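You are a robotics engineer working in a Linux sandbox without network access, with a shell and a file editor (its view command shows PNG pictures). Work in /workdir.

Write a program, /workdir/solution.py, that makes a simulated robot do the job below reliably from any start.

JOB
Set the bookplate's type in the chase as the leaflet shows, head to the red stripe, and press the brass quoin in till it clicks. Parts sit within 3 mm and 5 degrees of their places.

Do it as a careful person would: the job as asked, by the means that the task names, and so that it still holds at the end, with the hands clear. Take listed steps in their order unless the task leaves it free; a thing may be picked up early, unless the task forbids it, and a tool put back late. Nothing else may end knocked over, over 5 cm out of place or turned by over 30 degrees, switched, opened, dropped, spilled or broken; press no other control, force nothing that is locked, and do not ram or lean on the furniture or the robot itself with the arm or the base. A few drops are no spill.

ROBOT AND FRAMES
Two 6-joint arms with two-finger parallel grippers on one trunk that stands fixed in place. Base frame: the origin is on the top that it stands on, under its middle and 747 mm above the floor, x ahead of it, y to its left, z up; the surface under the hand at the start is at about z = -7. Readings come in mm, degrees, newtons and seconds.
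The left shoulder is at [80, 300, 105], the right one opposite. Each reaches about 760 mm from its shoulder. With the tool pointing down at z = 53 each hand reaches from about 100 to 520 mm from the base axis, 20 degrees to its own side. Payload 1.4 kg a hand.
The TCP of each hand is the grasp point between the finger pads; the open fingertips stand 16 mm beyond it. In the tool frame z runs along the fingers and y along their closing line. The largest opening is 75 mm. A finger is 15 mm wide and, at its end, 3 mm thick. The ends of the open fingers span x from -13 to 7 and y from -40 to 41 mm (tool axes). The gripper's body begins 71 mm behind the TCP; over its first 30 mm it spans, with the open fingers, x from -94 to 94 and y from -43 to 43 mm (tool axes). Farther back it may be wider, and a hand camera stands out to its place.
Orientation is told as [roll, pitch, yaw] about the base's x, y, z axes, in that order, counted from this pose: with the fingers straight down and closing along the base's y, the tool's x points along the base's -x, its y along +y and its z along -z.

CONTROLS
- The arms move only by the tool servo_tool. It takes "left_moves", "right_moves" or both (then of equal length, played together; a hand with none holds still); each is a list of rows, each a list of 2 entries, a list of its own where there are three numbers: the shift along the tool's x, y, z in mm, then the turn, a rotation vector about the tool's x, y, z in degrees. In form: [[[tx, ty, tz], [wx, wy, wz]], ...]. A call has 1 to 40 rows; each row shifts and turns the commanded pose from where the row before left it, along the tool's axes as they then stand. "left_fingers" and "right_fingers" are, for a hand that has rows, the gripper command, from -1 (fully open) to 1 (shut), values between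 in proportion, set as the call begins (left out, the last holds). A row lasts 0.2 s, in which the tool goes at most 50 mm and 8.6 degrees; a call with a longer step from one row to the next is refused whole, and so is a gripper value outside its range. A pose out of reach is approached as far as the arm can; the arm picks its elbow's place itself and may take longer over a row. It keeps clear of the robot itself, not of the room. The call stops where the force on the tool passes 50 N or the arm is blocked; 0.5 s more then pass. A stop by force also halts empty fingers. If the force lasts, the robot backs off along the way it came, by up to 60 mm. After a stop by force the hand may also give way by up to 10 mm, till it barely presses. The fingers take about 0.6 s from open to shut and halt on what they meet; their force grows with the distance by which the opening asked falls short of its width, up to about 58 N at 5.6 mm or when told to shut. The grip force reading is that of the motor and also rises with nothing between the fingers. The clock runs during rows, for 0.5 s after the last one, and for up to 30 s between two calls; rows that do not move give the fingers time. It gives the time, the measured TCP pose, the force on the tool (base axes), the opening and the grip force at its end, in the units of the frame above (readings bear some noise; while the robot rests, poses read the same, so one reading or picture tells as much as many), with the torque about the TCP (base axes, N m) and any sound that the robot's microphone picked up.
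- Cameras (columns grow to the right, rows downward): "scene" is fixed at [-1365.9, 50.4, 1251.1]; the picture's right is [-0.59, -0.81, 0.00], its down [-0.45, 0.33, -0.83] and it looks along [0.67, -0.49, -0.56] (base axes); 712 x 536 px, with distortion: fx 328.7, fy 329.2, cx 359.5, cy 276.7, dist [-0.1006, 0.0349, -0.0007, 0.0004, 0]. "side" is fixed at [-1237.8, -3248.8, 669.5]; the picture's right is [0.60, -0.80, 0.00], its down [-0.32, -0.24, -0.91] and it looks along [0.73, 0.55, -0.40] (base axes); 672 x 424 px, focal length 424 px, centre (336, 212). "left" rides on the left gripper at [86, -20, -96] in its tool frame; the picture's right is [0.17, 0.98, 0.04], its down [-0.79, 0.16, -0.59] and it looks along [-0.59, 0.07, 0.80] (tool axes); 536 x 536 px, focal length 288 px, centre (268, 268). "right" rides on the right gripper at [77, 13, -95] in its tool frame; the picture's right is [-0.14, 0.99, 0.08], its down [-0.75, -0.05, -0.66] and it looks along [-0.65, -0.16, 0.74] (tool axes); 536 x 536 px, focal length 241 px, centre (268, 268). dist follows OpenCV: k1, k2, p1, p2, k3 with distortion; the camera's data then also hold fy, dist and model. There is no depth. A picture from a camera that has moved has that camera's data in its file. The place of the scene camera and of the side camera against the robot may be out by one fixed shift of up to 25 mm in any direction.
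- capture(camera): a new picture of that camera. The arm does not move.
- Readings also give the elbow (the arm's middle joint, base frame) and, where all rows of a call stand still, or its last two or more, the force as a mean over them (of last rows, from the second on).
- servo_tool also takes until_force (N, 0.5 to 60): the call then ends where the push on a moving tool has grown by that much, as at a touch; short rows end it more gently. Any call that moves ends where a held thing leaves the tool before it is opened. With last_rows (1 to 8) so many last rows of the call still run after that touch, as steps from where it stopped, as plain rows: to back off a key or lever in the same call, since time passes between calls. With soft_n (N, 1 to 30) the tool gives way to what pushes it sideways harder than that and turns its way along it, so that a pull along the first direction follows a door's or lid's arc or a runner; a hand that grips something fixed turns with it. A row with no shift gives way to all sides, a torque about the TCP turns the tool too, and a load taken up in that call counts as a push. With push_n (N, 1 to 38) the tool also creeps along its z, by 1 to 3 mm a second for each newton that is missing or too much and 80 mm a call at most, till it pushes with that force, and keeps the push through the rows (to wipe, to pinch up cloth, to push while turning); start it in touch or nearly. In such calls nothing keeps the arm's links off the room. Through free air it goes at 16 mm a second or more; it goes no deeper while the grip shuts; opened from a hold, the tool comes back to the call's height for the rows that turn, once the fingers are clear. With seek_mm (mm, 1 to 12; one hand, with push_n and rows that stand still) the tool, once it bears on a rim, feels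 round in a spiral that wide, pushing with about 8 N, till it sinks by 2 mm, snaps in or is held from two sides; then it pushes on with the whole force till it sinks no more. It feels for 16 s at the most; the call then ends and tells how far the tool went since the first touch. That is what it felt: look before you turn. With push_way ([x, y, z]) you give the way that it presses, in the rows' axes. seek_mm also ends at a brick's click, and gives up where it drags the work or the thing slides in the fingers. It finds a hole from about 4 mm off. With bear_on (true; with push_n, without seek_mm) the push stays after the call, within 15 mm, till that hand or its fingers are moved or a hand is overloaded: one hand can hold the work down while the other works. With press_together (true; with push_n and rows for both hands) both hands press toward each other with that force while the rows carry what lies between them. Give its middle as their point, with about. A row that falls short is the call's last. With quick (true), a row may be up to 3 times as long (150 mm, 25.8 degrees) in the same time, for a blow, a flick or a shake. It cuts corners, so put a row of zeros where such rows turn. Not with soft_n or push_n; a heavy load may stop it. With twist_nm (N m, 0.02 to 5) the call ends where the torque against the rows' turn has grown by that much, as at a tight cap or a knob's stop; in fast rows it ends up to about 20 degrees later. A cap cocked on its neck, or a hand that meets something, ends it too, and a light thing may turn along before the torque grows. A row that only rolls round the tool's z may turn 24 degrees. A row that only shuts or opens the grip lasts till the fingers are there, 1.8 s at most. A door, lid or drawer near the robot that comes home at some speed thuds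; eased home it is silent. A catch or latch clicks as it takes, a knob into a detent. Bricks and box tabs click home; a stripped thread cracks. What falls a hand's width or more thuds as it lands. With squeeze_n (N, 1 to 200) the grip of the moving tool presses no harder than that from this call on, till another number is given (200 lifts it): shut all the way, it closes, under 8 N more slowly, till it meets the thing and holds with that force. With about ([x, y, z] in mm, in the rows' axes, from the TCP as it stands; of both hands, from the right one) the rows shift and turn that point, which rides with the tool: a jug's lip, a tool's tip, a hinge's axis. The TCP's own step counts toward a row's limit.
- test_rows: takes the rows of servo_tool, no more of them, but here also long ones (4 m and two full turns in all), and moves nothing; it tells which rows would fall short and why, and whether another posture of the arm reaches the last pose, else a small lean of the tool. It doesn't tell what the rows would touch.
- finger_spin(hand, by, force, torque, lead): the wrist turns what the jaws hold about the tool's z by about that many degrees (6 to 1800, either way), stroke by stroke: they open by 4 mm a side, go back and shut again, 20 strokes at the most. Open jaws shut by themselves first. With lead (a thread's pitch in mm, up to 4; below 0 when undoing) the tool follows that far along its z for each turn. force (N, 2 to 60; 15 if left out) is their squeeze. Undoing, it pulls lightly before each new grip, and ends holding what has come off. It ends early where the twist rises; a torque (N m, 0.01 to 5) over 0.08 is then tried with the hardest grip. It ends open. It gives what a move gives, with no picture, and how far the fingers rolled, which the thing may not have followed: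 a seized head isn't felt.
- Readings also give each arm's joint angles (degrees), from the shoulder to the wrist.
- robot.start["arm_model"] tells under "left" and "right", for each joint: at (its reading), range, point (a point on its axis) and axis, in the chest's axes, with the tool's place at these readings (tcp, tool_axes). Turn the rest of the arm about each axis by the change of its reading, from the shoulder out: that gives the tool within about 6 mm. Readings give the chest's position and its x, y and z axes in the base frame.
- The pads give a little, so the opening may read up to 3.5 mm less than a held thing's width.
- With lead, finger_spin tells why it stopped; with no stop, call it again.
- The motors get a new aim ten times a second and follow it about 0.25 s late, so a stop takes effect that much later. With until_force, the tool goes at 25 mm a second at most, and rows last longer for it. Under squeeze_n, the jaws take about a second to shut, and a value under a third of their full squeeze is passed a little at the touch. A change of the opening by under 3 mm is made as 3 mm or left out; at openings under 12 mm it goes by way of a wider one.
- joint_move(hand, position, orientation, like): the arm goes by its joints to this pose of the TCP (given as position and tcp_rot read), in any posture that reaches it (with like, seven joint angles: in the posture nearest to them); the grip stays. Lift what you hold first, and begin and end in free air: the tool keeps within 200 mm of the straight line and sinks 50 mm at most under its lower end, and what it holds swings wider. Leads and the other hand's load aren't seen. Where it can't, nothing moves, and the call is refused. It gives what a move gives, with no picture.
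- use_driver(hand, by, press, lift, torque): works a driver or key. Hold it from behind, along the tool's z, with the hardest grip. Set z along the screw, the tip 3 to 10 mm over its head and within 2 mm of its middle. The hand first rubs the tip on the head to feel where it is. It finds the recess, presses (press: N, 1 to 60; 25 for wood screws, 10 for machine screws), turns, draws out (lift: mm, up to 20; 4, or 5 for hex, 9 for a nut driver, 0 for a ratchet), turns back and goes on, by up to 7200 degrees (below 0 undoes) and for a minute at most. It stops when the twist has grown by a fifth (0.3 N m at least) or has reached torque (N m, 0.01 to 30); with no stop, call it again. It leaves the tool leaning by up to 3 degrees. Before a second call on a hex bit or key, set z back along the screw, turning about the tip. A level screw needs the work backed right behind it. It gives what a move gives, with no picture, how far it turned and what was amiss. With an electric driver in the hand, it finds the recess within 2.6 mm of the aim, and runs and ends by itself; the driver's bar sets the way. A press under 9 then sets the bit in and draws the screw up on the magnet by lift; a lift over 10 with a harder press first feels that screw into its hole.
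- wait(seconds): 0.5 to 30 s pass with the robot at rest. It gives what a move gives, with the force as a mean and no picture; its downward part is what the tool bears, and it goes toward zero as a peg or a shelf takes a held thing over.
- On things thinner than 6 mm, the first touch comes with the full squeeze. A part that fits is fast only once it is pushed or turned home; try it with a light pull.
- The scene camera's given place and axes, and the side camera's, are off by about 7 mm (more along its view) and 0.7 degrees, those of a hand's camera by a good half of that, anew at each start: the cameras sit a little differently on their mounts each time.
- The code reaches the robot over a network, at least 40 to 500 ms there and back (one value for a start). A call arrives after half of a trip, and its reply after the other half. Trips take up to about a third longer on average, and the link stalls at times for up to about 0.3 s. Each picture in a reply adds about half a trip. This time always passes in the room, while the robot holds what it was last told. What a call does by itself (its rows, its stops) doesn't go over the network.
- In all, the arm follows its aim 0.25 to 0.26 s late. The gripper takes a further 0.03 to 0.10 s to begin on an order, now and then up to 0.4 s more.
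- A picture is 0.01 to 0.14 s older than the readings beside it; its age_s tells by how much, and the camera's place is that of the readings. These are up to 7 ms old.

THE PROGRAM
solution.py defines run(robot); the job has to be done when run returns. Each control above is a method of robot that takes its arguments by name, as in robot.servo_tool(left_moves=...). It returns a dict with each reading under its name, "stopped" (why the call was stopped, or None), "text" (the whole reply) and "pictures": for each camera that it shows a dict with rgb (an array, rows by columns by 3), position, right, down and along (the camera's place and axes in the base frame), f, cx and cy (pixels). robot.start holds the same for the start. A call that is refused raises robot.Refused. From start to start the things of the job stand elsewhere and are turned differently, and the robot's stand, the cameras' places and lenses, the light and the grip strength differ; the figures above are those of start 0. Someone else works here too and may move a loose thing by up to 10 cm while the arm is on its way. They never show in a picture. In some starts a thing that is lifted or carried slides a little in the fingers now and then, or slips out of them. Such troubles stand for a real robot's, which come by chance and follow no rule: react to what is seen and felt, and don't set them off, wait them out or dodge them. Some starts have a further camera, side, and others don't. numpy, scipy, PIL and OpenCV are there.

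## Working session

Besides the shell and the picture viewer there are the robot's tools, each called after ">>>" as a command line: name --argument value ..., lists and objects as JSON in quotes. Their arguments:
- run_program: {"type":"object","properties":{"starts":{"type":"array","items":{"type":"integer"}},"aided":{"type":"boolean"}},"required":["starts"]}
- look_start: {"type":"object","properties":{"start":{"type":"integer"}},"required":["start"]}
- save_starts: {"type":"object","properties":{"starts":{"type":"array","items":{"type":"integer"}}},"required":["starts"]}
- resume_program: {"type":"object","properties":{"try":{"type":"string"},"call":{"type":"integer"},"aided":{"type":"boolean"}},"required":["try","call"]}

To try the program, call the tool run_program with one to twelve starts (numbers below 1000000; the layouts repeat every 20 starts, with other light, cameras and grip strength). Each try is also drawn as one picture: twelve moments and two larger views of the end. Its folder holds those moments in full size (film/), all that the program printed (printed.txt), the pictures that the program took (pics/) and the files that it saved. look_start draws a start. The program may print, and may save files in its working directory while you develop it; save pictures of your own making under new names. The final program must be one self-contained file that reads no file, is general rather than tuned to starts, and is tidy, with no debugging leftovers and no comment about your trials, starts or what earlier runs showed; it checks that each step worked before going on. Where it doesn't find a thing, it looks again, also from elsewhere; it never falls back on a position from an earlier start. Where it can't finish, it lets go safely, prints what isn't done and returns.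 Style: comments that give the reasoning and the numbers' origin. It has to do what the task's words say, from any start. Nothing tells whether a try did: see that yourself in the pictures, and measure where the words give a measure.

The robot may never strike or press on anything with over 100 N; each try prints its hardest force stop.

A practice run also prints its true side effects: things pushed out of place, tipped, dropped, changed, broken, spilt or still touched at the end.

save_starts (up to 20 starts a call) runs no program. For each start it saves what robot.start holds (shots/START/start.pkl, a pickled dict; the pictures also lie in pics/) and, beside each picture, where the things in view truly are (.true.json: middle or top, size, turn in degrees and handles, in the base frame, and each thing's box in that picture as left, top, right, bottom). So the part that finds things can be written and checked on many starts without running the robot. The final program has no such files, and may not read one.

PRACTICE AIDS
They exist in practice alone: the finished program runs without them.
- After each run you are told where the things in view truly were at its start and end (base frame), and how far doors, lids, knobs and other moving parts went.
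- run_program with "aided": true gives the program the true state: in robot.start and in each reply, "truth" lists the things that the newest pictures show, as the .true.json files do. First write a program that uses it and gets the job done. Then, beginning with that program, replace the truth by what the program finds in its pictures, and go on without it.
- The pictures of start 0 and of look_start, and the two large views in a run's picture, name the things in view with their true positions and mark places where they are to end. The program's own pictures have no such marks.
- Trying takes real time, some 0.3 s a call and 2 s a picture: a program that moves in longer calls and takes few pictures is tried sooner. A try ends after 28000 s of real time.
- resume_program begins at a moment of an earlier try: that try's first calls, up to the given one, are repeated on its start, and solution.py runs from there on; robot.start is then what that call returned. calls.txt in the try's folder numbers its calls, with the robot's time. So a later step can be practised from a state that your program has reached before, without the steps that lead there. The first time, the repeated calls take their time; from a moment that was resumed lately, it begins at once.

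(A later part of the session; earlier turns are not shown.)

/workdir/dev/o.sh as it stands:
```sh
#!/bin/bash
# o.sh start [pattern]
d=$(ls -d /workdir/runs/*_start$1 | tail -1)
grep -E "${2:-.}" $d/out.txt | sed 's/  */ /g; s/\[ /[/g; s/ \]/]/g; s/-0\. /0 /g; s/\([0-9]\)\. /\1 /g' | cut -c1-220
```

>>> run_program --starts '[117,102,108,109,110,111,113,114,118,119]'

```text
start 117: the program ran to its end; ended at 953 s after 506 calls; force stops 0; side effects: none; picture: runs/022_start117/film.png
truly, at the start (base frame, mm): type chase middle [381.0, 0.0, 12.0], turned -105.0 degrees; star block middle [430.0, 318.0, 12.0], turned 92.0 degrees; letter e block middle [162.0, -22.0, 12.0], turned -8.0 degrees; letter x block middle [433.0, 238.0, 12.0], turned -36.0 degrees; star block middle [222.0, -227.0, 12.0], turned 64.0 degrees; letter l block middle [161.0, 317.0, 12.0], turned 21.0 degrees; letter i block middle [301.0, 357.0, 12.0], turned 92.0 degrees; letter b block middle [567.0, 375.0, 12.0], turned 169.0 degrees; letter r block middle [519.0, -311.0, 12.0], turned -136.0 degrees; letter i block middle [483.0, -372.0, 12.0], turned -10.0 degrees; letter s block middle [464.0, 188.0, 12.0], turned -16.0 degrees; wooden reglet middle [383.0, -166.0, 10.0], turned 9.0 degrees; metal furniture bar middle [273.0, -324.0, 10.0], turned 152.0 degrees; spring quoin middle [394.0, -272.0, 8.0], turned 88.0 degrees; letter f block middle [325.0, 291.0, 16.0], turned -65.0 degrees; letter p block middle [379.0, 180.0, 11.0], turned -150.0 degrees
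truly, at the end (base frame, mm): type chase middle [382.0, 0.0, 12.0], turned -105.0 degrees; star block middle [409.0, -55.0, 24.0], turned -105.0 degrees; letter e block middle [418.0, -24.0, 24.0], turned -105.0 degrees; letter x block middle [425.0, 3.0, 24.0], turned -105.0 degrees; star block middle [434.0, 36.0, 24.0], turned 75.0 degrees; letter l block middle [363.0, -51.0, 24.0], turned -105.0 degrees; letter i block middle [387.0, 38.0, 24.0], turned -105.0 degrees; letter b block middle [374.0, -11.0, 24.0], turned -105.0 degrees; letter r block middle [381.0, 16.0, 24.0], turned -105.0 degrees; letter i block middle [368.0, -32.0, 24.0], turned -105.0 degrees; letter s block middle [392.0, 56.0, 24.0], turned -105.0 degrees; wooden reglet middle [399.0, -4.0, 22.0], turned 75.0 degrees; metal furniture bar middle [351.0, 9.0, 22.0], turned -105.0 degrees; spring quoin middle [333.0, 14.0, 30.0], turned -106.0 degrees; letter f block middle [325.0, 291.0, 16.0], turned -65.0 degrees; linen cloth middle [322.0, -481.0, 21.0], its own corners [[293.0, -471.0, 0.0], [222.0, -551.0, 16.0], [433.0, -527.0, 0.0], [351.0, -417.0, 0.0]], 25% lying open

start 102: the program ran to its end; ended at 1081 s after 481 calls; force stops 0; side effects: none; picture: runs/022_start102/film.png
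truly, at the start (base frame, mm): type chase middle [357.0, -32.0, 10.0], turned 167.0 degrees; star block middle [367.0, 95.0, 10.0], turned 162.0 degrees; letter e block middle [445.0, -280.0, 10.0], turned -85.0 degrees; letter x block middle [333.0, 321.0, 10.0], turned -74.0 degrees; star block middle [246.0, -159.0, 10.0], turned -38.0 degrees; letter l block middle [525.0, 222.0, 10.0], turned 178.0 degrees; letter i block middle [234.0, 73.0, 10.0], turned 155.0 degrees; letter b block middle [285.0, 189.0, 10.0], turned 78.0 degrees; letter r block middle [481.0, -328.0, 10.0], turned 8.0 degrees; letter i block middle [229.0, 222.0, 10.0], turned -18.0 degrees; letter s block middle [531.0, 322.0, 10.0], turned 65.0 degrees; wooden reglet middle [144.0, -223.0, 8.0], turned 143.0 degrees; metal furniture bar middle [299.0, -248.0, 8.0], turned -103.0 degrees; spring quoin middle [407.0, -201.0, 6.0], turned -51.0 degrees; letter f block middle [447.0, 259.0, 15.0], turned -102.0 degrees; letter p block middle [397.0, 192.0, 11.0], turned -45.0 degrees
truly, at the end (base frame, mm): type chase middle [357.0, -32.0, 10.0], turned 167.0 degrees; star block middle [307.0, -59.0, 21.0], turned 167.0 degrees; letter e block middle [336.0, -66.0, 21.0], turned 167.0 degrees; letter x block middle [361.0, -72.0, 21.0], turned 167.0 degrees; star block middle [392.0, -79.0, 21.0], turned -13.0 degrees; letter l block middle [525.0, 222.0, 10.0], turned 178.0 degrees; letter i block middle [234.0, 73.0, 10.0], turned 155.0 degrees; letter b block middle [285.0, 189.0, 10.0], turned 78.0 degrees; letter r block middle [481.0, -328.0, 10.0], turned 8.0 degrees; letter i block middle [229.0, 222.0, 10.0], turned -18.0 degrees; letter s block middle [145.0, -86.0, 10.0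], turned -29.0 degrees; wooden reglet middle [354.0, -48.0, 19.0], turned 167.0 degrees; metal furniture bar middle [299.0, -248.0, 8.0], turned -103.0 degrees; spring quoin middle [407.0, -201.0, 6.0], turned -51.0 degrees; linen cloth middle [224.0, -435.0, 19.0], its own corners [[198.0, -420.0, -1.0], [110.0, -482.0, 15.0], [322.0, -505.0, -1.0], [266.0, -380.0, -1.0]], 25% lying open; letter p block middle [397.0, 192.0, 11.0], turned -45.0 degrees
Not done, because the work goes round in circles. Still to be set: S, I, R, B, I, L, bar, quoin.

start 108: the program ran to its end; ended at 835 s after 514 calls; force stops 0; side effects: none; picture: runs/022_start108/film.png
truly, at the start (base frame, mm): type chase middle [355.0, -144.0, 7.0], turned 1.0 degrees; star block middle [251.0, -3.0, 6.0], turned 172.0 degrees; letter e block middle [122.0, 233.0, 6.0], turned -164.0 degrees; letter x block middle [147.0, 168.0, 6.0], turned -144.0 degrees; star block middle [362.0, -386.0, 6.0], turned -71.0 degrees; letter l block middle [124.0, -193.0, 6.0], turned 124.0 degrees; letter i block middle [353.0, 255.0, 6.0], turned 92.0 degrees; letter b block middle [418.0, 181.0, 6.0], turned 120.0 degrees; letter r block middle [218.0, 125.0, 6.0], turned 112.0 degrees; letter i block middle [402.0, 33.0, 6.0], turned 21.0 degrees; letter s block middle [94.0, -5.0, 6.0], turned -3.0 degrees; wooden reglet middle [229.0, -394.0, 5.0], turned 3.0 degrees; metal furniture bar middle [178.0, -45.0, 5.0], turned -57.0 degrees; spring quoin middle [425.0, -311.0, 3.0], turned -71.0 degrees; letter f block middle [325.0, 158.0, 7.0], turned -109.0 degrees; letter p block middle [445.0, 130.0, 7.0], turned -148.0 degrees
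truly, at the end (base frame, mm): type chase middle [355.0, -144.0, 7.0], turned 1.0 degrees; star block middle [312.0, -109.0, 17.0], turned -179.0 degrees; letter e block middle [367.0, -108.0, 17.0], turned 1.0 degrees; letter x block middle [343.0, -108.0, 17.0], turned 1.0 degrees; star block middle [396.0, -107.0, 17.0], turned 1.0 degrees; letter l block middle [404.0, -147.0, 17.0], turned 1.0 degrees; letter i block middle [322.0, -149.0, 17.0], turned -179.0 degrees; letter b block middle [368.0, -148.0, 17.0], turned 1.0 degrees; letter r block middle [342.0, -149.0, 17.0], turned 1.0 degrees; letter i block middle [386.0, -148.0, 17.0], turned 1.0 degrees; letter s block middle [305.0, -150.0, 17.0], turned 1.0 degrees; wooden reglet middle [354.0, -128.0, 15.0], turned 1.0 degrees; metal furniture bar middle [355.0, -173.0, 15.0], turned -179.0 degrees; spring quoin middle [357.0, -189.0, 22.0], turned -178.0 degrees; linen cloth middle [316.0, -533.0, 16.0], its own corners [[287.0, -524.0, -4.0], [217.0, -606.0, 12.0], [428.0, -577.0, -4.0], [343.0, -469.0, -4.0]], 25% lying open; letter f block middle [325.0, 158.0, 7.0], turned -109.0 degrees

start 109: the program ran to its end; ended at 649 s after 407 calls; force stops 0; side effects: none; picture: runs/022_start109/film.png
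truly, at the start (base frame, mm): type chase middle [397.0, 37.0, 8.0], turned -96.0 degrees; star block middle [417.0, 192.0, 8.0], turned 59.0 degrees; letter e block middle [321.0, 249.0, 8.0], turned -39.0 degrees; letter x block middle [484.0, 320.0, 8.0], turned 26.0 degrees; star block middle [532.0, -240.0, 8.0], turned -34.0 degrees; letter l block middle [271.0, 350.0, 8.0], turned 30.0 degrees; letter i block middle [332.0, 416.0, 8.0], turned 168.0 degrees; letter b block middle [405.0, 444.0, 8.0], turned -126.0 degrees; letter r block middle [510.0, 155.0, 8.0], turned -50.0 degrees; letter i block middle [230.0, 137.0, 8.0], turned -164.0 degrees; letter s block middle [219.0, -11.0, 8.0], turned 99.0 degrees; wooden reglet middle [152.0, -144.0, 6.0], turned 40.0 degrees; metal furniture bar middle [382.0, -139.0, 6.0], turned 37.0 degrees; spring quoin middle [295.0, -234.0, 4.0], turned -107.0 degrees; letter f block middle [416.0, 322.0, 8.0], turned -100.0 degrees; letter p block middle [437.0, 259.0, 8.0], turned -117.0 degrees
truly, at the end (base frame, mm): type chase middle [397.0, 37.0, 8.0], turned -96.0 degrees; star block middle [440.0, 77.0, 18.0], turned -96.0 degrees; letter e block middle [434.0, 20.0, 18.0], turned -96.0 degrees; letter x block middle [436.0, 45.0, 18.0], turned -96.0 degrees; star block middle [430.0, -10.0, 18.0], turned 84.0 degrees; letter l block middle [387.0, -13.0, 18.0], turned -96.0 degrees; letter i block middle [389.0, 5.0, 18.0], turned 84.0 degrees; letter b block middle [391.0, 24.0, 18.0], turned -96.0 degrees; letter r block middle [394.0, 51.0, 18.0], turned -96.0 degrees; letter i block middle [396.0, 72.0, 18.0], turned 84.0 degrees; letter s block middle [398.0, 89.0, 18.0], turned -96.0 degrees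; wooden reglet middle [414.0, 36.0, 17.0], turned 84.0 degrees; metal furniture bar middle [368.0, 40.0, 17.0], turned 84.0 degrees; spring quoin middle [351.0, 42.0, 24.0], turned 84.0 degrees; linen cloth middle [269.0, -377.0, 17.0], its own corners [[242.0, -364.0, -3.0], [158.0, -431.0, 13.0], [371.0, -441.0, -3.0], [307.0, -319.0, -3.0]], 25% lying open; glue bottle middle [156.0, 512.0, 84.0], turned 146.0 degrees

start 110: the program ran to its end; ended at 903 s after 465 calls; force stops 0; side effects: none; picture: runs/022_start110/film.png
truly, at the start (base frame, mm): type chase middle [337.0, -7.0, 3.0], turned -77.0 degrees; star block middle [397.0, 249.0, 3.0], turned -9.0 degrees; letter e block middle [402.0, -150.0, 3.0], turned 84.0 degrees; letter x block middle [122.0, -146.0, 3.0], turned 117.0 degrees; star block middle [449.0, 206.0, 3.0], turned 170.0 degrees; letter l block middle [279.0, 349.0, 3.0], turned 43.0 degrees; letter i block middle [434.0, 311.0, 3.0], turned 46.0 degrees; letter b block middle [284.0, 261.0, 3.0], turned -158.0 degrees; letter r block middle [467.0, 76.0, 3.0], turned 11.0 degrees; letter i block middle [170.0, -217.0, 3.0], turned -172.0 degrees; letter s block middle [303.0, 115.0, 3.0], turned 138.0 degrees; wooden reglet middle [140.0, -79.0, 1.0], turned 177.0 degrees; metal furniture bar middle [375.0, -302.0, 1.0], turned 14.0 degrees; spring quoin middle [370.0, -221.0, -1.0], turned 21.0 degrees; letter f block middle [331.0, 201.0, 3.0], turned -33.0 degrees; letter p block middle [386.0, 165.0, 2.0], turned -66.0 degrees
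truly, at the end (base frame, mm): type chase middle [337.0, -7.0, 3.0], turned -77.0 degrees; star block middle [384.0, -41.0, 14.0], turned -77.0 degrees; letter e block middle [377.0, -11.0, 14.0], turned -77.0 degrees; letter x block middle [372.0, 13.0, 14.0], turned -77.0 degrees; star block middle [365.0, 45.0, 14.0], turned 103.0 degrees; letter l block middle [344.0, -58.0, 14.0], turned -77.0 degrees; letter i block middle [325.0, 26.0, 14.0], turned -77.0 degrees; letter b block middle [336.0, -21.0, 14.0], turned -77.0 degrees; letter r block middle [330.0, 5.0, 14.0], turned -77.0 degrees; letter i block middle [340.0, -40.0, 14.0], turned 103.0 degrees; letter s block middle [321.0, 43.0, 14.0], turned -77.0 degrees; wooden reglet middle [354.0, -3.0, 12.0], turned -77.0 degrees; metal furniture bar middle [308.0, -13.0, 12.0], turned 103.0 degrees; spring quoin middle [291.0, -17.0, 19.0], turned 102.0 degrees; glue bottle middle [240.0, 510.0, 79.0], turned 125.0 degrees; letter f block middle [331.0, 201.0, 3.0], turned -33.0 degrees

start 111: the program ran to its end; ended at 959 s after 560 calls; force stops 0; side effects: none; picture: runs/022_start111/film.png
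truly, at the start (base frame, mm): type chase middle [302.0, -68.0, 4.0], turned 8.0 degrees; letter e block middle [94.0, -170.0, 3.0], turned 27.0 degrees; letter x block middle [241.0, 80.0, 3.0], turned 49.0 degrees; star block middle [451.0, -164.0, 3.0], turned -17.0 degrees; letter l block middle [218.0, -266.0, 3.0], turned 148.0 degrees; letter i block middle [365.0, 381.0, 3.0], turned -114.0 degrees; letter b block middle [310.0, 311.0, 3.0], turned 12.0 degrees; letter r block middle [400.0, 117.0, 3.0], turned -147.0 degrees; letter i block middle [241.0, 412.0, 3.0], turned 22.0 degrees; letter s block middle [191.0, 165.0, 3.0], turned 19.0 degrees; wooden reglet middle [101.0, 19.0, 2.0], turned -86.0 degrees; metal furniture bar middle [450.0, -294.0, 2.0], turned 54.0 degrees; spring quoin middle [445.0, -40.0, 0.0], turned -85.0 degrees; letter p block middle [385.0, 245.0, 2.0], turned -123.0 degrees; linen cloth middle [362.0, -457.0, 12.0], its own corners [[332.0, -451.0, -8.0], [272.0, -540.0, 7.0], [478.0, -488.0, -8.0], [382.0, -390.0, -8.0]], 25% lying open; letter f block middle [236.0, 203.0, 8.0], turned -62.0 degrees
truly, at the end (base frame, mm): type chase middle [302.0, -68.0, 4.0], turned 8.0 degrees; star block middle [249.0, -34.0, 15.0], turned -172.0 degrees; letter e block middle [310.0, -25.0, 15.0], turned 8.0 degrees; letter x block middle [283.0, -29.0, 15.0], turned 8.0 degrees; star block middle [342.0, -21.0, 15.0], turned 8.0 degrees; letter i block middle [266.0, -78.0, 15.0], turned -172.0 degrees; letter r block middle [288.0, -75.0, 15.0], turned 8.0 degrees; letter s block middle [247.0, -81.0, 15.0], turned 8.0 degrees; wooden reglet middle [299.0, -50.0, 14.0], turned -172.0 degrees; metal furniture bar middle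 [307.0, -101.0, 14.0], turned 9.0 degrees; spring quoin middle [310.0, -118.0, 21.0], turned -172.0 degrees; letter f block middle [236.0, 203.0, 8.0], turned -62.0 degrees; linen cloth middle [362.0, -457.0, 12.0], its own corners [[332.0, -451.0, -8.0], [272.0, -540.0, 7.0], [478.0, -488.0, -8.0], [382.0, -390.0, -8.0]], 25% lying open; glue bottle middle [344.0, 562.0, 79.0], turned 47.0 degrees; marble bookend middle [496.0, 516.0, 59.0], turned -92.0 degrees

start 113: the program ran to its end; ended at 1187 s after 539 calls; force stops 0; side effects: none; picture: runs/022_start113/film.png
truly, at the start (base frame, mm): type chase middle [359.0, -9.0, 9.0], turned -175.0 degrees; star block middle [412.0, 381.0, 9.0], turned -100.0 degrees; star block middle [381.0, -193.0, 9.0], turned 135.0 degrees; letter i block middle [562.0, -231.0, 9.0], turned 102.0 degrees; wooden reglet middle [444.0, -238.0, 7.0], turned -170.0 degrees; metal furniture bar middle [516.0, -327.0, 7.0], turned 155.0 degrees; spring quoin middle [331.0, -359.0, 5.0], turned -8.0 degrees; letter p block middle [378.0, 193.0, 8.0], turned -47.0 degrees; letter f block middle [311.0, 159.0, 8.0], turned -62.0 degrees; linen cloth middle [409.0, -515.0, 18.0], its own corners [[379.0, -510.0, -3.0], [321.0, -600.0, 13.0], [526.0, -543.0, -3.0], [427.0, -448.0, -3.0]], 25% lying open; glue bottle middle [554.0, 483.0, 84.0], turned 86.0 degrees; bookplate leaflet middle [601.0, 48.0, 135.0], turned -83.0 degrees; sample book leaflet middle [474.0, 291.0, -220.0], turned -101.0 degrees; wall shelf leaflet middle [561.0, -257.0, -220.0], turned -68.0 degrees
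truly, at the end (base frame, mm): type chase middle [359.0, -9.0, 9.0], turned -175.0 degrees; wooden reglet middle [361.0, -27.0, 19.0], turned -175.0 degrees; spring quoin middle [331.0, -359.0, 5.0], turned -8.0 degrees; linen cloth middle [409.0, -515.0, 18.0], its own corners [[379.0, -510.0, -3.0], [321.0, -600.0, 13.0], [526.0, -543.0, -3.0], [427.0, -448.0, -3.0]], 25% lying open; glue bottle middle [554.0, 483.0, 84.0], turned 86.0 degrees
Not done, because no way was found to take the quoin. Still to be set: quoin.

start 114: the program ran to its end; ended at 884 s after 495 calls; force stops 0; side effects: none; picture: runs/022_start114/film.png
truly, at the start (base frame, mm): type chase middle [361.0, -59.0, 3.0], turned 179.0 degrees; star block middle [359.0, 353.0, 2.0], turned 41.0 degrees; letter e block middle [309.0, 201.0, 2.0], turned 73.0 degrees; letter x block middle [185.0, -239.0, 2.0], turned 45.0 degrees; star block middle [380.0, 109.0, 2.0], turned 89.0 degrees; letter i block middle [165.0, -19.0, 2.0], turned 178.0 degrees; letter b block middle [240.0, 82.0, 2.0], turned 141.0 degrees; letter r block middle [244.0, 139.0, 2.0], turned 83.0 degrees; letter s block middle [421.0, 457.0, 2.0], turned -107.0 degrees; wooden reglet middle [402.0, -292.0, 1.0], turned 18.0 degrees; metal furniture bar middle [288.0, -246.0, 1.0], turned 98.0 degrees; spring quoin middle [491.0, -199.0, -1.0], turned -129.0 degrees; letter f block middle [321.0, 306.0, 7.0], turned -118.0 degrees; letter p block middle [391.0, 227.0, 3.0], turned -99.0 degrees; linen cloth middle [276.0, -432.0, 12.0], its own corners [[247.0, -421.0, -8.0], [171.0, -495.0, 7.0], [383.0, -486.0, -8.0], [309.0, -371.0, -8.0]], 25% lying open; bookplate leaflet middle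 [604.0, 86.0, 132.0], turned -97.0 degrees
truly, at the end (base frame, mm): type chase middle [361.0, -59.0, 3.0], turned 179.0 degrees; star block middle [404.0, -98.0, 13.0], turned 179.0 degrees; letter e block middle [348.0, -97.0, 13.0], turned 179.0 degrees; letter x block middle [373.0, -97.0, 13.0], turned 179.0 degrees; star block middle [318.0, -97.0, 13.0], turned -1.0 degrees; letter l block middle [311.0, -55.0, 13.0], turned 179.0 degrees; letter i block middle [329.0, -55.0, 13.0], turned -1.0 degrees; letter b block middle [348.0, -55.0, 13.0], turned 179.0 degrees; letter r block middle [375.0, -55.0, 13.0], turned 179.0 degrees; letter i block middle [396.0, -55.0, 13.0], turned -1.0 degrees; letter s block middle [413.0, -56.0, 13.0], turned 179.0 degrees; wooden reglet middle [361.0, -76.0, 12.0], turned -1.0 degrees; metal furniture bar middle [362.0, -30.0, 12.0], turned 179.0 degrees; spring quoin middle [491.0, -199.0, -1.0], turned -129.0 degrees; linen cloth middle [276.0, -432.0, 12.0], its own corners [[247.0, -421.0, -8.0], [171.0, -495.0, 7.0], [383.0, -486.0, -8.0], [309.0, -371.0, -8.0]], 25% lying open; letter f block middle [321.0, 306.0, 7.0], turned -118.0 degrees
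Not done, because no way was found to take the quoin. Still to be set: quoin.

start 118: the program ran to its end; ended at 812 s after 482 calls; force stops 0; side effects: none; picture: runs/022_start118/film.png
truly, at the start (base frame, mm): type chase middle [342.0, -20.0, 3.0], turned -175.0 degrees; star block middle [367.0, 260.0, 2.0], turned 16.0 degrees; letter x block middle [184.0, 439.0, 2.0], turned 16.0 degrees; star block middle [328.0, 145.0, 2.0], turned -115.0 degrees; letter l block middle [387.0, 340.0, 2.0], turned -14.0 degrees; letter b block middle [313.0, 306.0, 2.0], turned -151.0 degrees; letter i block middle [497.0, -229.0, 2.0], turned -13.0 degrees; letter s block middle [114.0, -122.0, 2.0], turned -161.0 degrees; wooden reglet middle [258.0, -311.0, 1.0], turned 178.0 degrees; metal furniture bar middle [289.0, -255.0, 1.0], turned 0.0 degrees; spring quoin middle [418.0, -255.0, -1.0], turned -88.0 degrees; letter p block middle [392.0, 203.0, 5.0], turned -171.0 degrees; letter f block middle [288.0, 254.0, 1.0], turned -86.0 degrees; linen cloth middle [327.0, -458.0, 11.0], its own corners [[298.0, -451.0, -9.0], [232.0, -535.0, 7.0], [441.0, -496.0, -9.0], [351.0, -392.0, -9.0]], 25% lying open; glue bottle middle [603.0, -346.0, 78.0], turned 38.0 degrees; bookplate leaflet middle [581.0, 69.0, 133.0], turned -83.0 degrees
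truly, at the end (base frame, mm): type chase middle [342.0, -21.0, 3.0], turned -175.0 degrees; star block middle [392.0, -57.0, 14.0], turned 5.0 degrees; letter e block middle [333.0, -62.0, 14.0], turned -175.0 degrees; letter x block middle [359.0, -60.0, 14.0], turned -175.0 degrees; star block middle [301.0, -65.0, 14.0], turned -175.0 degrees; letter l block middle [289.0, -21.0, 14.0], turned -175.0 degrees; letter i block middle [379.0, -13.0, 14.0], turned 5.0 degrees; letter b block middle [329.0, -17.0, 14.0], turned -175.0 degrees; letter r block middle [357.0, -15.0, 14.0], turned -175.0 degrees; letter i block middle [308.0, -19.0, 14.0], turned 5.0 degrees; letter s block middle [397.0, -12.0, 14.0], turned -175.0 degrees; wooden reglet middle [345.0, -38.0, 12.0], turned -175.0 degrees; metal furniture bar middle [340.0, 10.0, 12.0], turned 5.0 degrees; spring quoin middle [338.0, 28.0, 20.0], turned 5.0 degrees; linen cloth middle [327.0, -458.0, 11.0], its own corners [[298.0, -451.0, -9.0], [232.0, -535.0, 7.0], [441.0, -496.0, -9.0], [351.0, -392.0, -9.0]], 25% lying open; glue bottle middle [603.0, -346.0, 78.0], turned 38.0 degrees

start 119: the program ran to its end; ended at 720 s after 458 calls; force stops 0; side effects: none; picture: runs/022_start119/film.png
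truly, at the start (base frame, mm): type chase middle [295.0, -48.0, 11.0], turned -85.0 degrees; letter e block middle [302.0, -348.0, 11.0], turned 63.0 degrees; star block middle [322.0, 232.0, 11.0], turned 70.0 degrees; letter i block middle [384.0, -313.0, 11.0], turned 161.0 degrees; letter b block middle [346.0, 285.0, 11.0], turned -57.0 degrees; letter s block middle [448.0, 323.0, 11.0], turned 88.0 degrees; metal furniture bar middle [362.0, -240.0, 9.0], turned -10.0 degrees; letter p block middle [388.0, 128.0, 10.0], turned -123.0 degrees; linen cloth middle [265.0, -529.0, 20.0], its own corners [[237.0, -518.0, 0.0], [161.0, -594.0, 16.0], [373.0, -581.0, 0.0], [297.0, -467.0, 0.0]], 25% lying open; bookplate leaflet middle [574.0, -17.0, 138.0], turned -94.0 degrees
truly, at the end (base frame, mm): type chase middle [295.0, -48.0, 11.0], turned -85.0 degrees; star block middle [328.0, -2.0, 21.0], turned -85.0 degrees; letter e block middle [333.0, -57.0, 21.0], turned -85.0 degrees; letter x block middle [331.0, -33.0, 21.0], turned -85.0 degrees; star block middle [336.0, -87.0, 21.0], turned -85.0 degrees; letter i block middle [287.0, -14.0, 21.0], turned -85.0 degrees; letter b block middle [292.0, -61.0, 21.0], turned -85.0 degrees; letter r block middle [289.0, -35.0, 21.0], turned -85.0 degrees; letter s block middle [286.0, 2.0, 21.0], turned -85.0 degrees; wooden reglet middle [311.0, -46.0, 20.0], turned -85.0 degrees; metal furniture bar middle [266.0, -50.0, 20.0], turned 95.0 degrees; spring quoin middle [249.0, -52.0, 27.0], turned -85.0 degrees; linen cloth middle [265.0, -529.0, 20.0], its own corners [[237.0, -518.0, 0.0], [161.0, -594.0, 16.0], [373.0, -581.0, 0.0], [297.0, -467.0, 0.0]], 25% lying open
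```

```bash
cd /workdir; ls runs | tail -14; wc -l dev/src/*; bash dev/o.sh 102 | tail -60
```

```text
021_start111
021_start113
021_start114
021_start118
022_start102
022_start108
022_start109
022_start110
022_start111
022_start113
022_start114
022_start117
022_start118
022_start119
   165 dev/src/10_geometry.py
   199 dev/src/20_view.py
   182 dev/src/30_edges.py
   145 dev/src/40_hand.py
   197 dev/src/50_arm.py
   184 dev/src/60_parts.py
   205 dev/src/70_find.py
   190 dev/src/75_stock.py
   159 dev/src/80_room.py
   278 dev/src/85_plan.py
   469 dev/src/90_job.py
  2373 total
419 923 plan S right 0.57 take 0.15 goal 0 0 16.0
421 928 see S True [-0.1 -0.2 0 0 0 179.8] 0.67
421 928 plan S right 1.67 take 0.07 [220 -160.] 0 0 16.0
423 934 see S True [-0.2 -0.2 0 0 0 -179.6] 0.86
423 934 plan S right 0.57 take 0.15 goal 0 0 16.0
425 939 see S True [-0.2 -0.2 0 0 0 179.7] 0.66
425 939 plan S right 1.67 take 0.07 [220 -160.] 0 0 16.0
427 944 see S True [-0.2 -0.2 0 0 0 -179.9] 0.86
427 944 plan S right 0.57 take 0.15 goal 0 0 16.0
429 949 see S True [-0.2 -0.2 0 0 0 179.8] 0.64
429 949 plan S right 1.67 take 0.07 [220 -160.] 0 0 16.0
431 954 see S True [-0.2 -0.2 0 0 0 -179.7] 0.87
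431 954 plan S right 0.57 take 0.15 goal 0 0 16.0
433 959 see S True [-0.2 -0.2 0 0 0 179.9] 0.64
433 959 plan S right 1.67 take 0.07 [220 -160.] 0 0 16.0
435 964 see S True [-0.1 -0.2 0 0 0 -179.9] 0.88
435 964 plan S right 0.57 take 0.15 goal 0 0 16.0
437 969 see S True [-0.1 -0.1 0 0 0 179.8] 0.65
437 969 plan S right 1.67 take 0.07 [220 -160.] 0 0 16.0
439 974 see S True [-0.1 -0.2 0 0 0 -179.9] 0.86
439 974 plan S right 0.57 take 0.15 goal 0 0 16.0
441 979 see S True [-0.1 -0.2 0 0 0 180.] 0.66
441 979 plan S right 1.67 take 0.07 [220 -160.] 0 0 16.0
443 984 see S True [-0.2 -0.2 0 0 0 -179.6] 0.86
443 984 plan S right 0.57 take 0.15 goal 0 0 16.0
445 989 see S True [-0.2 -0.2 0 0 0 179.8] 0.66
445 989 plan S right 1.67 take 0.07 [220 -160.] 0 0 16.0
447 995 see S True [-0.2 -0.2 0 0 0 -179.8] 0.87
447 995 plan S right 0.57 take 0.15 goal 0 0 16.0
449 999 see S True [-0.2 -0.2 0 0 0 179.7] 0.64
449 999 plan S right 1.67 take 0.07 [220 -160.] 0 0 16.0
451 1005 see S True [-0.1 -0.2 0 0 0 179.9] 0.87
451 1005 plan S right 0.57 take 0.15 goal 0 0 16.0
453 1010 see S True [-0.1 -0.2 0 0 0 180.] 0.66
453 1010 plan S right 1.67 take 0.07 [220 -160.] 0 0 16.0
455 1015 see S True [-0.2 -0.2 0 0 0 -180.] 0.87
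455 1015 plan S right 0.57 take 0.15 goal 0 0 16.0
457 1020 see S True [-0.1 -0.2 0 0 0 179.9] 0.63
457 1020 plan S right 1.67 take 0.07 [220 -160.] 0 0 16.0
459 1025 see S True [-0.2 -0.1 0 0 0 -179.6] 0.86
459 1025 plan S right 0.57 take 0.15 goal 0 0 16.0
461 1030 see S True [-0.2 -0.2 0 0 0 179.6] 0.67
461 1030 plan S right 1.67 take 0.07 [220 -160.] 0 0 16.0
463 1035 see S True [-0.1 -0.2 0 0 0 -179.7] 0.87
463 1035 plan S right 0.57 take 0.15 goal 0 0 16.0
465 1040 see S True [-0.1 -0.2 0 0 0 179.9] 0.66
465 1040 plan S right 1.67 take 0.07 [220 -160.] 0 0 16.0
467 1045 see S True [-0.2 -0.2 0 0 0 -179.9] 0.88
467 1045 plan S right 0.57 take 0.15 goal 0 0 16.0
469 1050 see S True [-0.2 -0.2 0 0 0 179.7] 0.66
469 1050 plan S right 1.67 take 0.07 [220 -160.] 0 0 16.0
471 1055 see S True [-0.2 -0.2 0 0 0 -179.5] 0.85
471 1055 plan S right 0.57 take 0.15 goal 0 0 16.0
473 1060 see S True [-0.2 -0.2 0 0 0 179.4] 0.65
473 1060 plan S right 1.67 take 0.07 [220 -160.] 0 0 16.0
475 1065 see S True [-0.2 -0.2 0 0 0 -179.6] 0.85
475 1065 plan S right 0.57 take 0.15 goal 0 0 16.0
477 1070 see S True [-0.2 -0.2 0 0 0 180.] 0.65
477 1070 plan S right 1.67 take 0.07 [220 -160.] 0 0 16.0
479 1075 see S True [-0.1 -0.2 0 0 0 -180.] 0.86
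```

```bash
cd /workdir; cat dev/src/85_plan*
```

```text
# ======================================================================================
# Choosing grips and ways
# ======================================================================================

HOVER = 50.0  # a carried part's underside is this high: over the filled chase, which is 37 at most
SPARE = 16.0  # the fingers come down this much wider than the part
PAD = np.array([0.0, 0.0, TIP])  # midway between the fingers' ends


# One hand takes a part and brings it to a stop on the mat, or to the chase (stop: None). `hold` is the tool's
# pose in the part's axes, `price` that of getting there. With an opening of 0 the shut fingers shove the part.
Step = collections.namedtuple("Step", "thing arm hold width opening stop price")


def cheapest(prices, what):
    """The index of the lowest price."""
    if prices.min() == np.inf:
        raise NoWay(f"no way was found to {what}")
    return np.unravel_index(prices.argmin(), prices.shape)


def lean_price(kind, poses):
    """For each degree by which a part leans when it is let go. Up to 15 it settles by itself, unless it is tall."""
    return np.where(abs(poses[:, 2, :3]) @ kind.size < 50, 0.04, 100)


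def about_pad(lean):
    return shift(*PAD) @ lean @ shift(*-PAD)


def far_edge(z):
    """Tool x of the fingers' sloping edge, as found by touch. Their other edge is straight, at 7.5."""
    return -6.5 - 0.63 * (TIP - z)


def hand_points(opening):
    """Points on the hand's skin: those of the fingers, and those of body, camera and wrist motor."""
    slices = ((16, 2.8), (10, 3.8), (3, 5), (-5, 6.4), (-15, 8.7), (-32, 16))
    finger = [(x, y, z) for z, back in slices for x in np.linspace(far_edge(z), 7.5, 4) for y in (0, back)]
    hip = list(itertools.product((-58, -25, 8), [25], [-54]))
    bulk = [*on_finger(hip, 1, opening), *on_finger(hip, -1, opening), (-80, 0, -62),
            *itertools.product((-94, -60, -25, 9), (-46, 0, 46), (-70, -100)),
            *itertools.product((50, 78, 106), (-40, 0, 40), (-84, -125)),
            *itertools.product((-76, -12), (-28, 28), (-140, -190))]
    return np.r_[on_finger(finger, 1, opening), on_finger(finger, -1, opening)], np.array(bulk, float)


class Grip:
    """A way to hold a part: the tool's pose in the part's axes, and the width between the fingers."""

    def __init__(self, point, beyond, axis, flip, tilt, width, for_setting=False):
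        across = [turn(2, 90), turn(2, 0), turn(0, 90)][axis]
        self.pose = shift(*point) @ across @ TOOL_DOWN @ turn(2, flip) @ turn(1, tilt) @ shift(*[0, 0, beyond] - PAD)
        self.width, self.for_setting = width, for_setting


@functools.cache
def grips_for(kind):
    """In the chase a part is held by its head and foot faces, high up, where the fingers need
    least room beside it. Only to be shifted or turned on the mat, it is held round its middle."""
    low, high = kind.handle
    depth = {"reglet": 9.0, "bar": 7.5, "L": 8.0, "quoin": high[2] - low[2] - 2}.get(kind.name, 11.0)
    outline = [(x, 0, z) for z in np.arange(-10, TIP + 1) for x in (far_edge(z), 0, 7.5)]
    grips = []
    for flip, tilt in itertools.product((0, 180), (-8, 0, 8) if kind.name == "quoin" else range(-24, 25, 8)):
        corner = 0 if kind.ink else 7.5 * abs(np.sin(np.radians(tilt)))
        grip = Grip([0, 0, high[2] - depth + corner], 0, 1, flip, tilt, high[1] - low[1], for_setting=True)
        if kind.ink:  # lines are set from left to right, so the fingers must not stand out to the left
            points = carry(grip.pose, outline)
            grip.pose = shift(max(0, low[0] + 1 - points[points[:, 2] < high[2] + 1, 0].min())) @ grip.pose
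        grips.append(grip)
    for axis, flip, tilt in itertools.product(range(3), (0, 180), np.arange(-180, 180, 7.5)):
        low, high = kind.bounds if axis == 2 else kind.handle
        by_tab = kind.name == "quoin" and axis < 2
        beyond = 2 if by_tab else 4 * abs(np.cos(np.radians(2 * tilt)))  # aslant, a finger's corner reaches deeper
        grip, off_body = Grip((low + high) / 2, beyond, axis, flip, tilt, high[axis] - low[axis]), 0
        if by_tab:  # the fingers keep 2 mm from the quoin's body, and about half of the tab between them
            points = carry(grip.pose, outline)
            off_body = max(0, low[2] + 2 - points[(abs(points[:, :2]) < kind.size[:2] / 2 + 1).all(1), 2].min())
            grip.pose = shift(z=off_body) @ grip.pose
        if grip.width < 60 and off_body < 10:
            grips.append(grip)
    return grips


def pushing_turns(rolls):
    """Tool poses, about the ends of the shut fingers, for a push along y. With a roll over 10 degrees
    the ends touch first, since a finger's back slopes by that much."""
    return np.array([turn(0, roll) @ TOOL_DOWN @ turn(2, flip) @ turn(1, tilt) @ shift(*-PAD)
                     for roll in rolls for flip in (0, 180) for tilt in (0, -10, 10, -20, 20)])


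class Planner:
    """Prices hand poses among the things as they now lie. A price of 1 is about one more grip."""

    STEP = 2.0

    def __init__(self, arms, room, stock, shunned, but=None):
        self.arms, self.room, self.shunned = arms, room, shunned
        solids = [(thing.corners, 3) for thing in stock.lying if thing is not but]
        solids += [(carry(stock.chase.pose, corners(*box)), 3) for box in stock.chase.shape.boxes]
        solids += [([[*spot[:2], 37]], 20) for spot in stock.lumps]
        # The robot's own mast with its foot, and each arm's plate and column, as the pictures show them.
        solids += [([[0, 0, 30]], 62), ([[0, 0, 900]], 48)]
        for arm in arms:
            foot = (foot_of(arm.side) + arm.model.values[:3]) * [1, 1, 0]
            solids += [(foot + corners(*FOOT_PLATE), 3), ([foot + [0, 0, 150]], 60)]
        self.heights, leaflet = {}, room.leaflet.height_at(level_grid(ROOM, self.STEP, 0), margin=6)
        for arm, other in zip(arms, arms[::-1]):
            parked = carry(other.model.pose(other.mirrored(PARKED)), hand_points(FULL_OPENING)[1])
            self.heights[arm] = self.height_map(leaflet, solids + [(np.r_[parked, [foot_of(other.side)]], 50)])

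    def height_map(self, ground, solids):
        table = np.zeros(ground.shape, np.float32)
        for points, margin in sorted(solids, key=lambda solid: np.max(solid[0], axis=0)[2]):
            points = np.array(points, float)
            hull = cv2.convexHull(np.int32((points[:, 1::-1] - ROOM[0, ::-1]) / self.STEP * 16))
            cv2.fillConvexPoly(table, hull, points[:, 2].max(), shift=4)
            cv2.polylines(table, [hull], True, points[:, 2].max(), round(2 * margin / self.STEP) - 1, shift=4)
        return np.maximum(table, ground)

    def skin(self, arm, poses, joints, fingers, bulk):
        """For each pose: the fingers' least gap to what is known, that of the rest of the hand and
        the forearm, and the price of the doubt that they are in."""
        shoulder, elbow, pitch, _, _ = (frame[:, None, :3, 3] for frame in link_poses(arm.side, joints))
        forearm = pitch + (elbow - pitch) * np.linspace(-0.12, 0.5, 6)[:, None] - [0, 0, 35]
        hand = np.r_[fingers, bulk] @ poses[:, :3, :3].transpose(0, 2, 1) + poses[:, None, :3, 3]
        points = np.concatenate([hand, forearm], 1)
        gaps = points[..., 2] - self.heights[arm][cells_of(points, self.heights[arm], self.STEP)]
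        # The robot halts a hand whose skin comes within about 25 mm of its own upper arm's axis.
        along = np.clip(((hand - shoulder) * (elbow - shoulder)).sum(2, keepdims=True) / UPPER_ARM**2, 0, 1)
        own_gap = norm(hand - shoulder - along * (elbow - shoulder)).min(1) - 28
        doubt = self.room.doubt[cells_of(points, self.room.doubt, Room.STEP)]
        return (gaps[:, :len(fingers)].min(1), np.minimum(gaps[:, len(fingers):].min(1), own_gap),
                5 * doubt.max(1) + 10 * doubt.mean(1))

    def price(self, arm, poses, opening, in_chase=False):
        """The price of working at each of these poses, coming from above; infinite where it cannot be done."""
        shape, poses = poses.shape[:-2], poses.reshape(-1, 4, 4)
        prices = np.full(len(poses), np.inf)
        index = np.nonzero(poses[:, 2, 2] < -0.55)[0]
        joints = arm.model.posture(poses[index])
        room = np.minimum(joint_room(joints), joint_room(inverse(arm.side, shift(z=HOVER) @ forward(arm.side, joints))))
        index, joints, room = index[room > 4], joints[room > 4], room[room > 4]
        finger_gap, bulk_gap, doubt = self.skin(arm, poses[index], joints, *hand_points(opening))
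        lean = np.degrees(np.arccos(np.minimum(-poses[index, 2, 2], 1)))
        price = doubt + (lean / (30 if in_chase else 50)) ** 2 + (5 / room) ** 2 + np.exp(-np.maximum(bulk_gap, 0) / 8)
        for pose in self.shunned:  # within about 25 mm and 25 degrees of what went wrong before
            price += 1.5 * np.exp(-(((poses[index] - pose) / [0.6, 0.6, 0.6, 25]) ** 2).sum((1, 2)))
        prices[index] = np.where((in_chase | (finger_gap > 2)) & (bulk_gap > 4), price, np.inf)
        return prices.reshape(shape)

    def grip_prices(self, poses, grips, lean=np.eye(4), spare=SPARE, in_chase=False):
        """Prices by pose of the part, arm and grip. The tool is turned by `lean` about the fingers' ends."""
        widths = np.array([grip.width for grip in grips])
        tools = np.array(poses)[:, None] @ np.array([grip.pose @ about_pad(lean) for grip in grips])
        prices = np.zeros((len(poses), len(self.arms), len(grips)))
        for (i, arm), width in itertools.product(enumerate(self.arms), set(widths)):
            prices[:, i, widths == width] = self.price(arm, tools[:, widths == width], width + spare, in_chase)
        return prices

    def stops(self, kind, rests):
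        """Poses for a part on the open mat, at places well apart that have room for it and the fingers."""
        heights = np.maximum(*self.heights.values())
        free = self.room.open_mat & (heights[cells_of(self.room.spots, heights, self.STEP)] == 0)
        space = ndimage.distance_transform_edt(free) * Room.STEP
        left, spots = space.copy(), []
        while left.max() > 35 and len(spots) < 18:
            spots.append(self.room.spots[np.unravel_index(left.argmax(), left.shape)])
            left[norm(self.room.spots - spots[-1]) < 80] = 0
        poses = [flat(*spot, yaw) @ rest for rest in rests for spot in spots for yaw in range(0, 360, 30)]
        poses = [pose for pose in poses if space[cells_of(carry(pose, kind.body.pieces[:, 0]), space, Room.STEP)].min() > 18]
        if not poses:
            raise NoWay(f"the mat has no room for the {kind.name}")
        return np.array(poses)

    def shoves(self, thing):
        """Steps that shove a part about 60 mm along one of its own axes, over open mat."""
        level = min(thing.pose[:3, :2].T, key=lambda axis: abs(axis[2]))
        for yaw in np.degrees(np.arctan2(level[1], level[0])) + np.arange(0, 360, 90):
            frame = flat(*thing.middle[:2], 0, yaw)
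            way, points = 70 * frame[:3, 1], carry(inv(frame), thing.corners)
            swept = thing.corners + np.linspace(0.2, 1, 12)[:, None, None] * way
            tools = []
            for tool in pushing_turns((13, -15, -30, -42)):
                fingers = carry(tool, hand_points(0)[0])
                lift = 3 - fingers[:, 2].min()
                ahead = fingers[fingers[:, 2] + lift < points[:, 2].max() + 4, 1].max()
                tools.append(frame @ shift(0, points[:, 1].min() - ahead - 7, lift) @ tool)
            for arm, heights in self.heights.items():
                if not heights[cells_of(swept, heights, self.STEP)].any():
                    prices = np.maximum(*(self.price(arm, shift(*move) @ tools, 0) for move in (0 * way, way)))
                    hold = inv(thing.pose) @ tools[prices.argmin()]
                    yield Step(thing, arm, hold, 0, 0, shift(*way) @ thing.pose, prices.min())

    def ways_on(self, thing, last_prices):
        """Stops on the mat at which a part could be put down, turned or stood up, and taken anew; and by
        stop, arm and grip, the price from putting it down there to the end."""
        grips, rests = grips_for(thing.kind), thing.kind.stands()[:1 if thing.pose[2, 2] > 0.9 else None]
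        stops = self.stops(thing.kind, rests)
        takes = puts = self.grip_prices(stops, grips)
        for lean in (-15, 15) if len(rests) > 1 else ():
            extra = abs(lean) * lean_price(thing.kind, stops)[:, None, None]
            puts = np.minimum(puts, self.grip_prices(stops, grips, turn(1, lean)) + extra)
        onward = last_prices
        for _ in range(3):
            prices = puts + 1 + (takes + onward).min((1, 2), keepdims=True)
            onward = np.minimum(last_prices, prices.min(0))
        return stops, prices

    def next_step(self, thing, goals, by_mat):
        """The first step of the cheapest way to get a part, in one grip, through its goal poses:
        directly or by way of the mat."""
        kind, grips = thing.kind, grips_for(thing.kind)
        for_setting = np.array([grip.for_setting for grip in grips])
        # At a pinch a part is taken higher up, with the tool rolled a little, or with the fingers barely open
        # (priced as tighter still, which uses up the margin round things); but only to be put down again.
        most = 0 if kind.name == "quoin" else np.ptp(thing.corners[:, 2]) / 2 - 1.5
        ways = [(pose, min(lift, most), *way) for pose in [thing.pose, thing.pose @ turn(2, 180)][:1 + kind.either_way]
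                for lift, *way in ((0, 0, SPARE, 0), (4, 0, SPARE, 0.5), (4, -12, SPARE, 1.5), (4, 12, SPARE, 1.5),
                                   (0, 0, 2, 2), (7, 0, 2, 3), (6, -24, SPARE, 4), (6, 24, SPARE, 4))]
        takes = np.array([self.grip_prices([raised(pose, lift)], grips, turn(0, roll), spare)[0]
                          + np.where(for_setting & (extra > 0), np.inf, extra) for pose, lift, roll, spare, extra in ways])
        if takes.min() > 4:  # too far, or hemmed in
            shoves = [(step.price + self.grip_prices([step.stop], grips).min() + 3, step) for step in self.shoves(thing)]
            price, step = min(shoves, key=lambda pair: pair[0], default=(np.inf, None))
            say('shove', kind.name, price, takes.min())  #D
            if price < takes.min():
                return step
        stops = [None]
        ends = np.where(for_setting, self.grip_prices(goals, grips, in_chase=True).max(0, keepdims=True), np.inf)
        if by_mat or (takes.min(0) + ends).min() > 1.2:
            poses, prices = self.ways_on(thing, ends[0])
            stops, ends = [None, *poses], np.r_[ends + (np.inf if by_mat else 0), prices]
        totals = takes.min(0) + ends
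        s, a, g = cheapest(totals, f"take the {kind.name}")
        thing.pose, lift, roll, spare, _ = ways[takes[:, a, g].argmin()]
        say('plan', kind.name, self.arms[a].side, totals.min(), 'take', takes[:, a, g].min(), stops[s][:2, 3] if s else 'goal', lift, roll, spare)  #D
        hold = inv(thing.pose) @ raised(thing.pose, lift) @ grips[g].pose @ about_pad(turn(0, roll))
        width = grips[g].width
        return Step(thing, self.arms[a], hold, width, width + max(spare, 7), stops[s], takes[:, a, g].min())

    def route(self, arm, goal, opening, load):
        """Postures from here to a goal posture, over or round what is in the way. `load` is points on the held
        part, in the tool's axes. The moving arm sags and cuts corners, so it arches up where it can."""
        fingers, bulk = hand_points(opening)
        fingers = np.r_[fingers, load]

        def leg(a, b, arch):
            joints = np.linspace(a, b, 2 + int(max(abs(b - a) / [4, 5, 5, 8, 8, 12])))
            poses, true = forward(arm.side, joints), arm.model.pose(joints)
            lowest = (true[:, 2, :3] @ fingers.T).min(1) + true[:, 2, 3]
            even = np.linspace(lowest[0], lowest[-1], len(poses))
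            ramp = 0.7 * norm(poses[:, None, :2, 3] - poses[[0, -1], :2, 3]).min(1)
            poses[:, 2, 3] += np.maximum(np.clip(arch, even, even + ramp) - lowest, 0)
            return inverse(arm.side, poses)[1:]

        def price(joints):
            finger_gap, bulk_gap, doubt = self.skin(arm, arm.model.pose(joints), joints, fingers, bulk)
            gap = np.minimum(finger_gap, bulk_gap)
            faults = (gap < 0) | (joint_room(joints) < -1.5)
            return (0.04 + doubt + 3 * np.exp(-np.maximum(gap, 0) / 10) + 1e3 * faults).sum()

        start = inverse(arm.side, arm.aim)
        ends, ways = np.array([start, (start + goal) / 2, goal]), [[start, goal]]
        for reach, height in ((220, 100), (330, 100), (260, 170)):
            level = inverse(arm.side, shift(*foot_of(arm.side)[:2] + [reach, 0], height) @ turn(1, -10) @ TOOL_DOWN)[1:5]
            stops = [np.r_[swing, level, spin] for swing in (*ends[:, 0], ends[1, 0] / 2) for spin in ends[:, 5]]
            ways += [[start, stop, goal] for stop in stops] + [[start, stops[0], stops[8], goal]]
        best = min((np.concatenate([leg(a, b, arch) for a, b in itertools.pairwise(way)])
                    for way in ways for arch in (0, HOVER + 30)), key=price)
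        if price(best) > 12: say('route', price(best), np.max(self.skin(arm, arm.model.pose(best), best, fingers, bulk)[2]))  #D
        self.last = best, self.skin(arm, arm.model.pose(best), best, fingers, bulk)  #D
        if price(best) > 1e3:
            raise NoWay(f"no free way was found for the {arm.side} arm")
        return best
```

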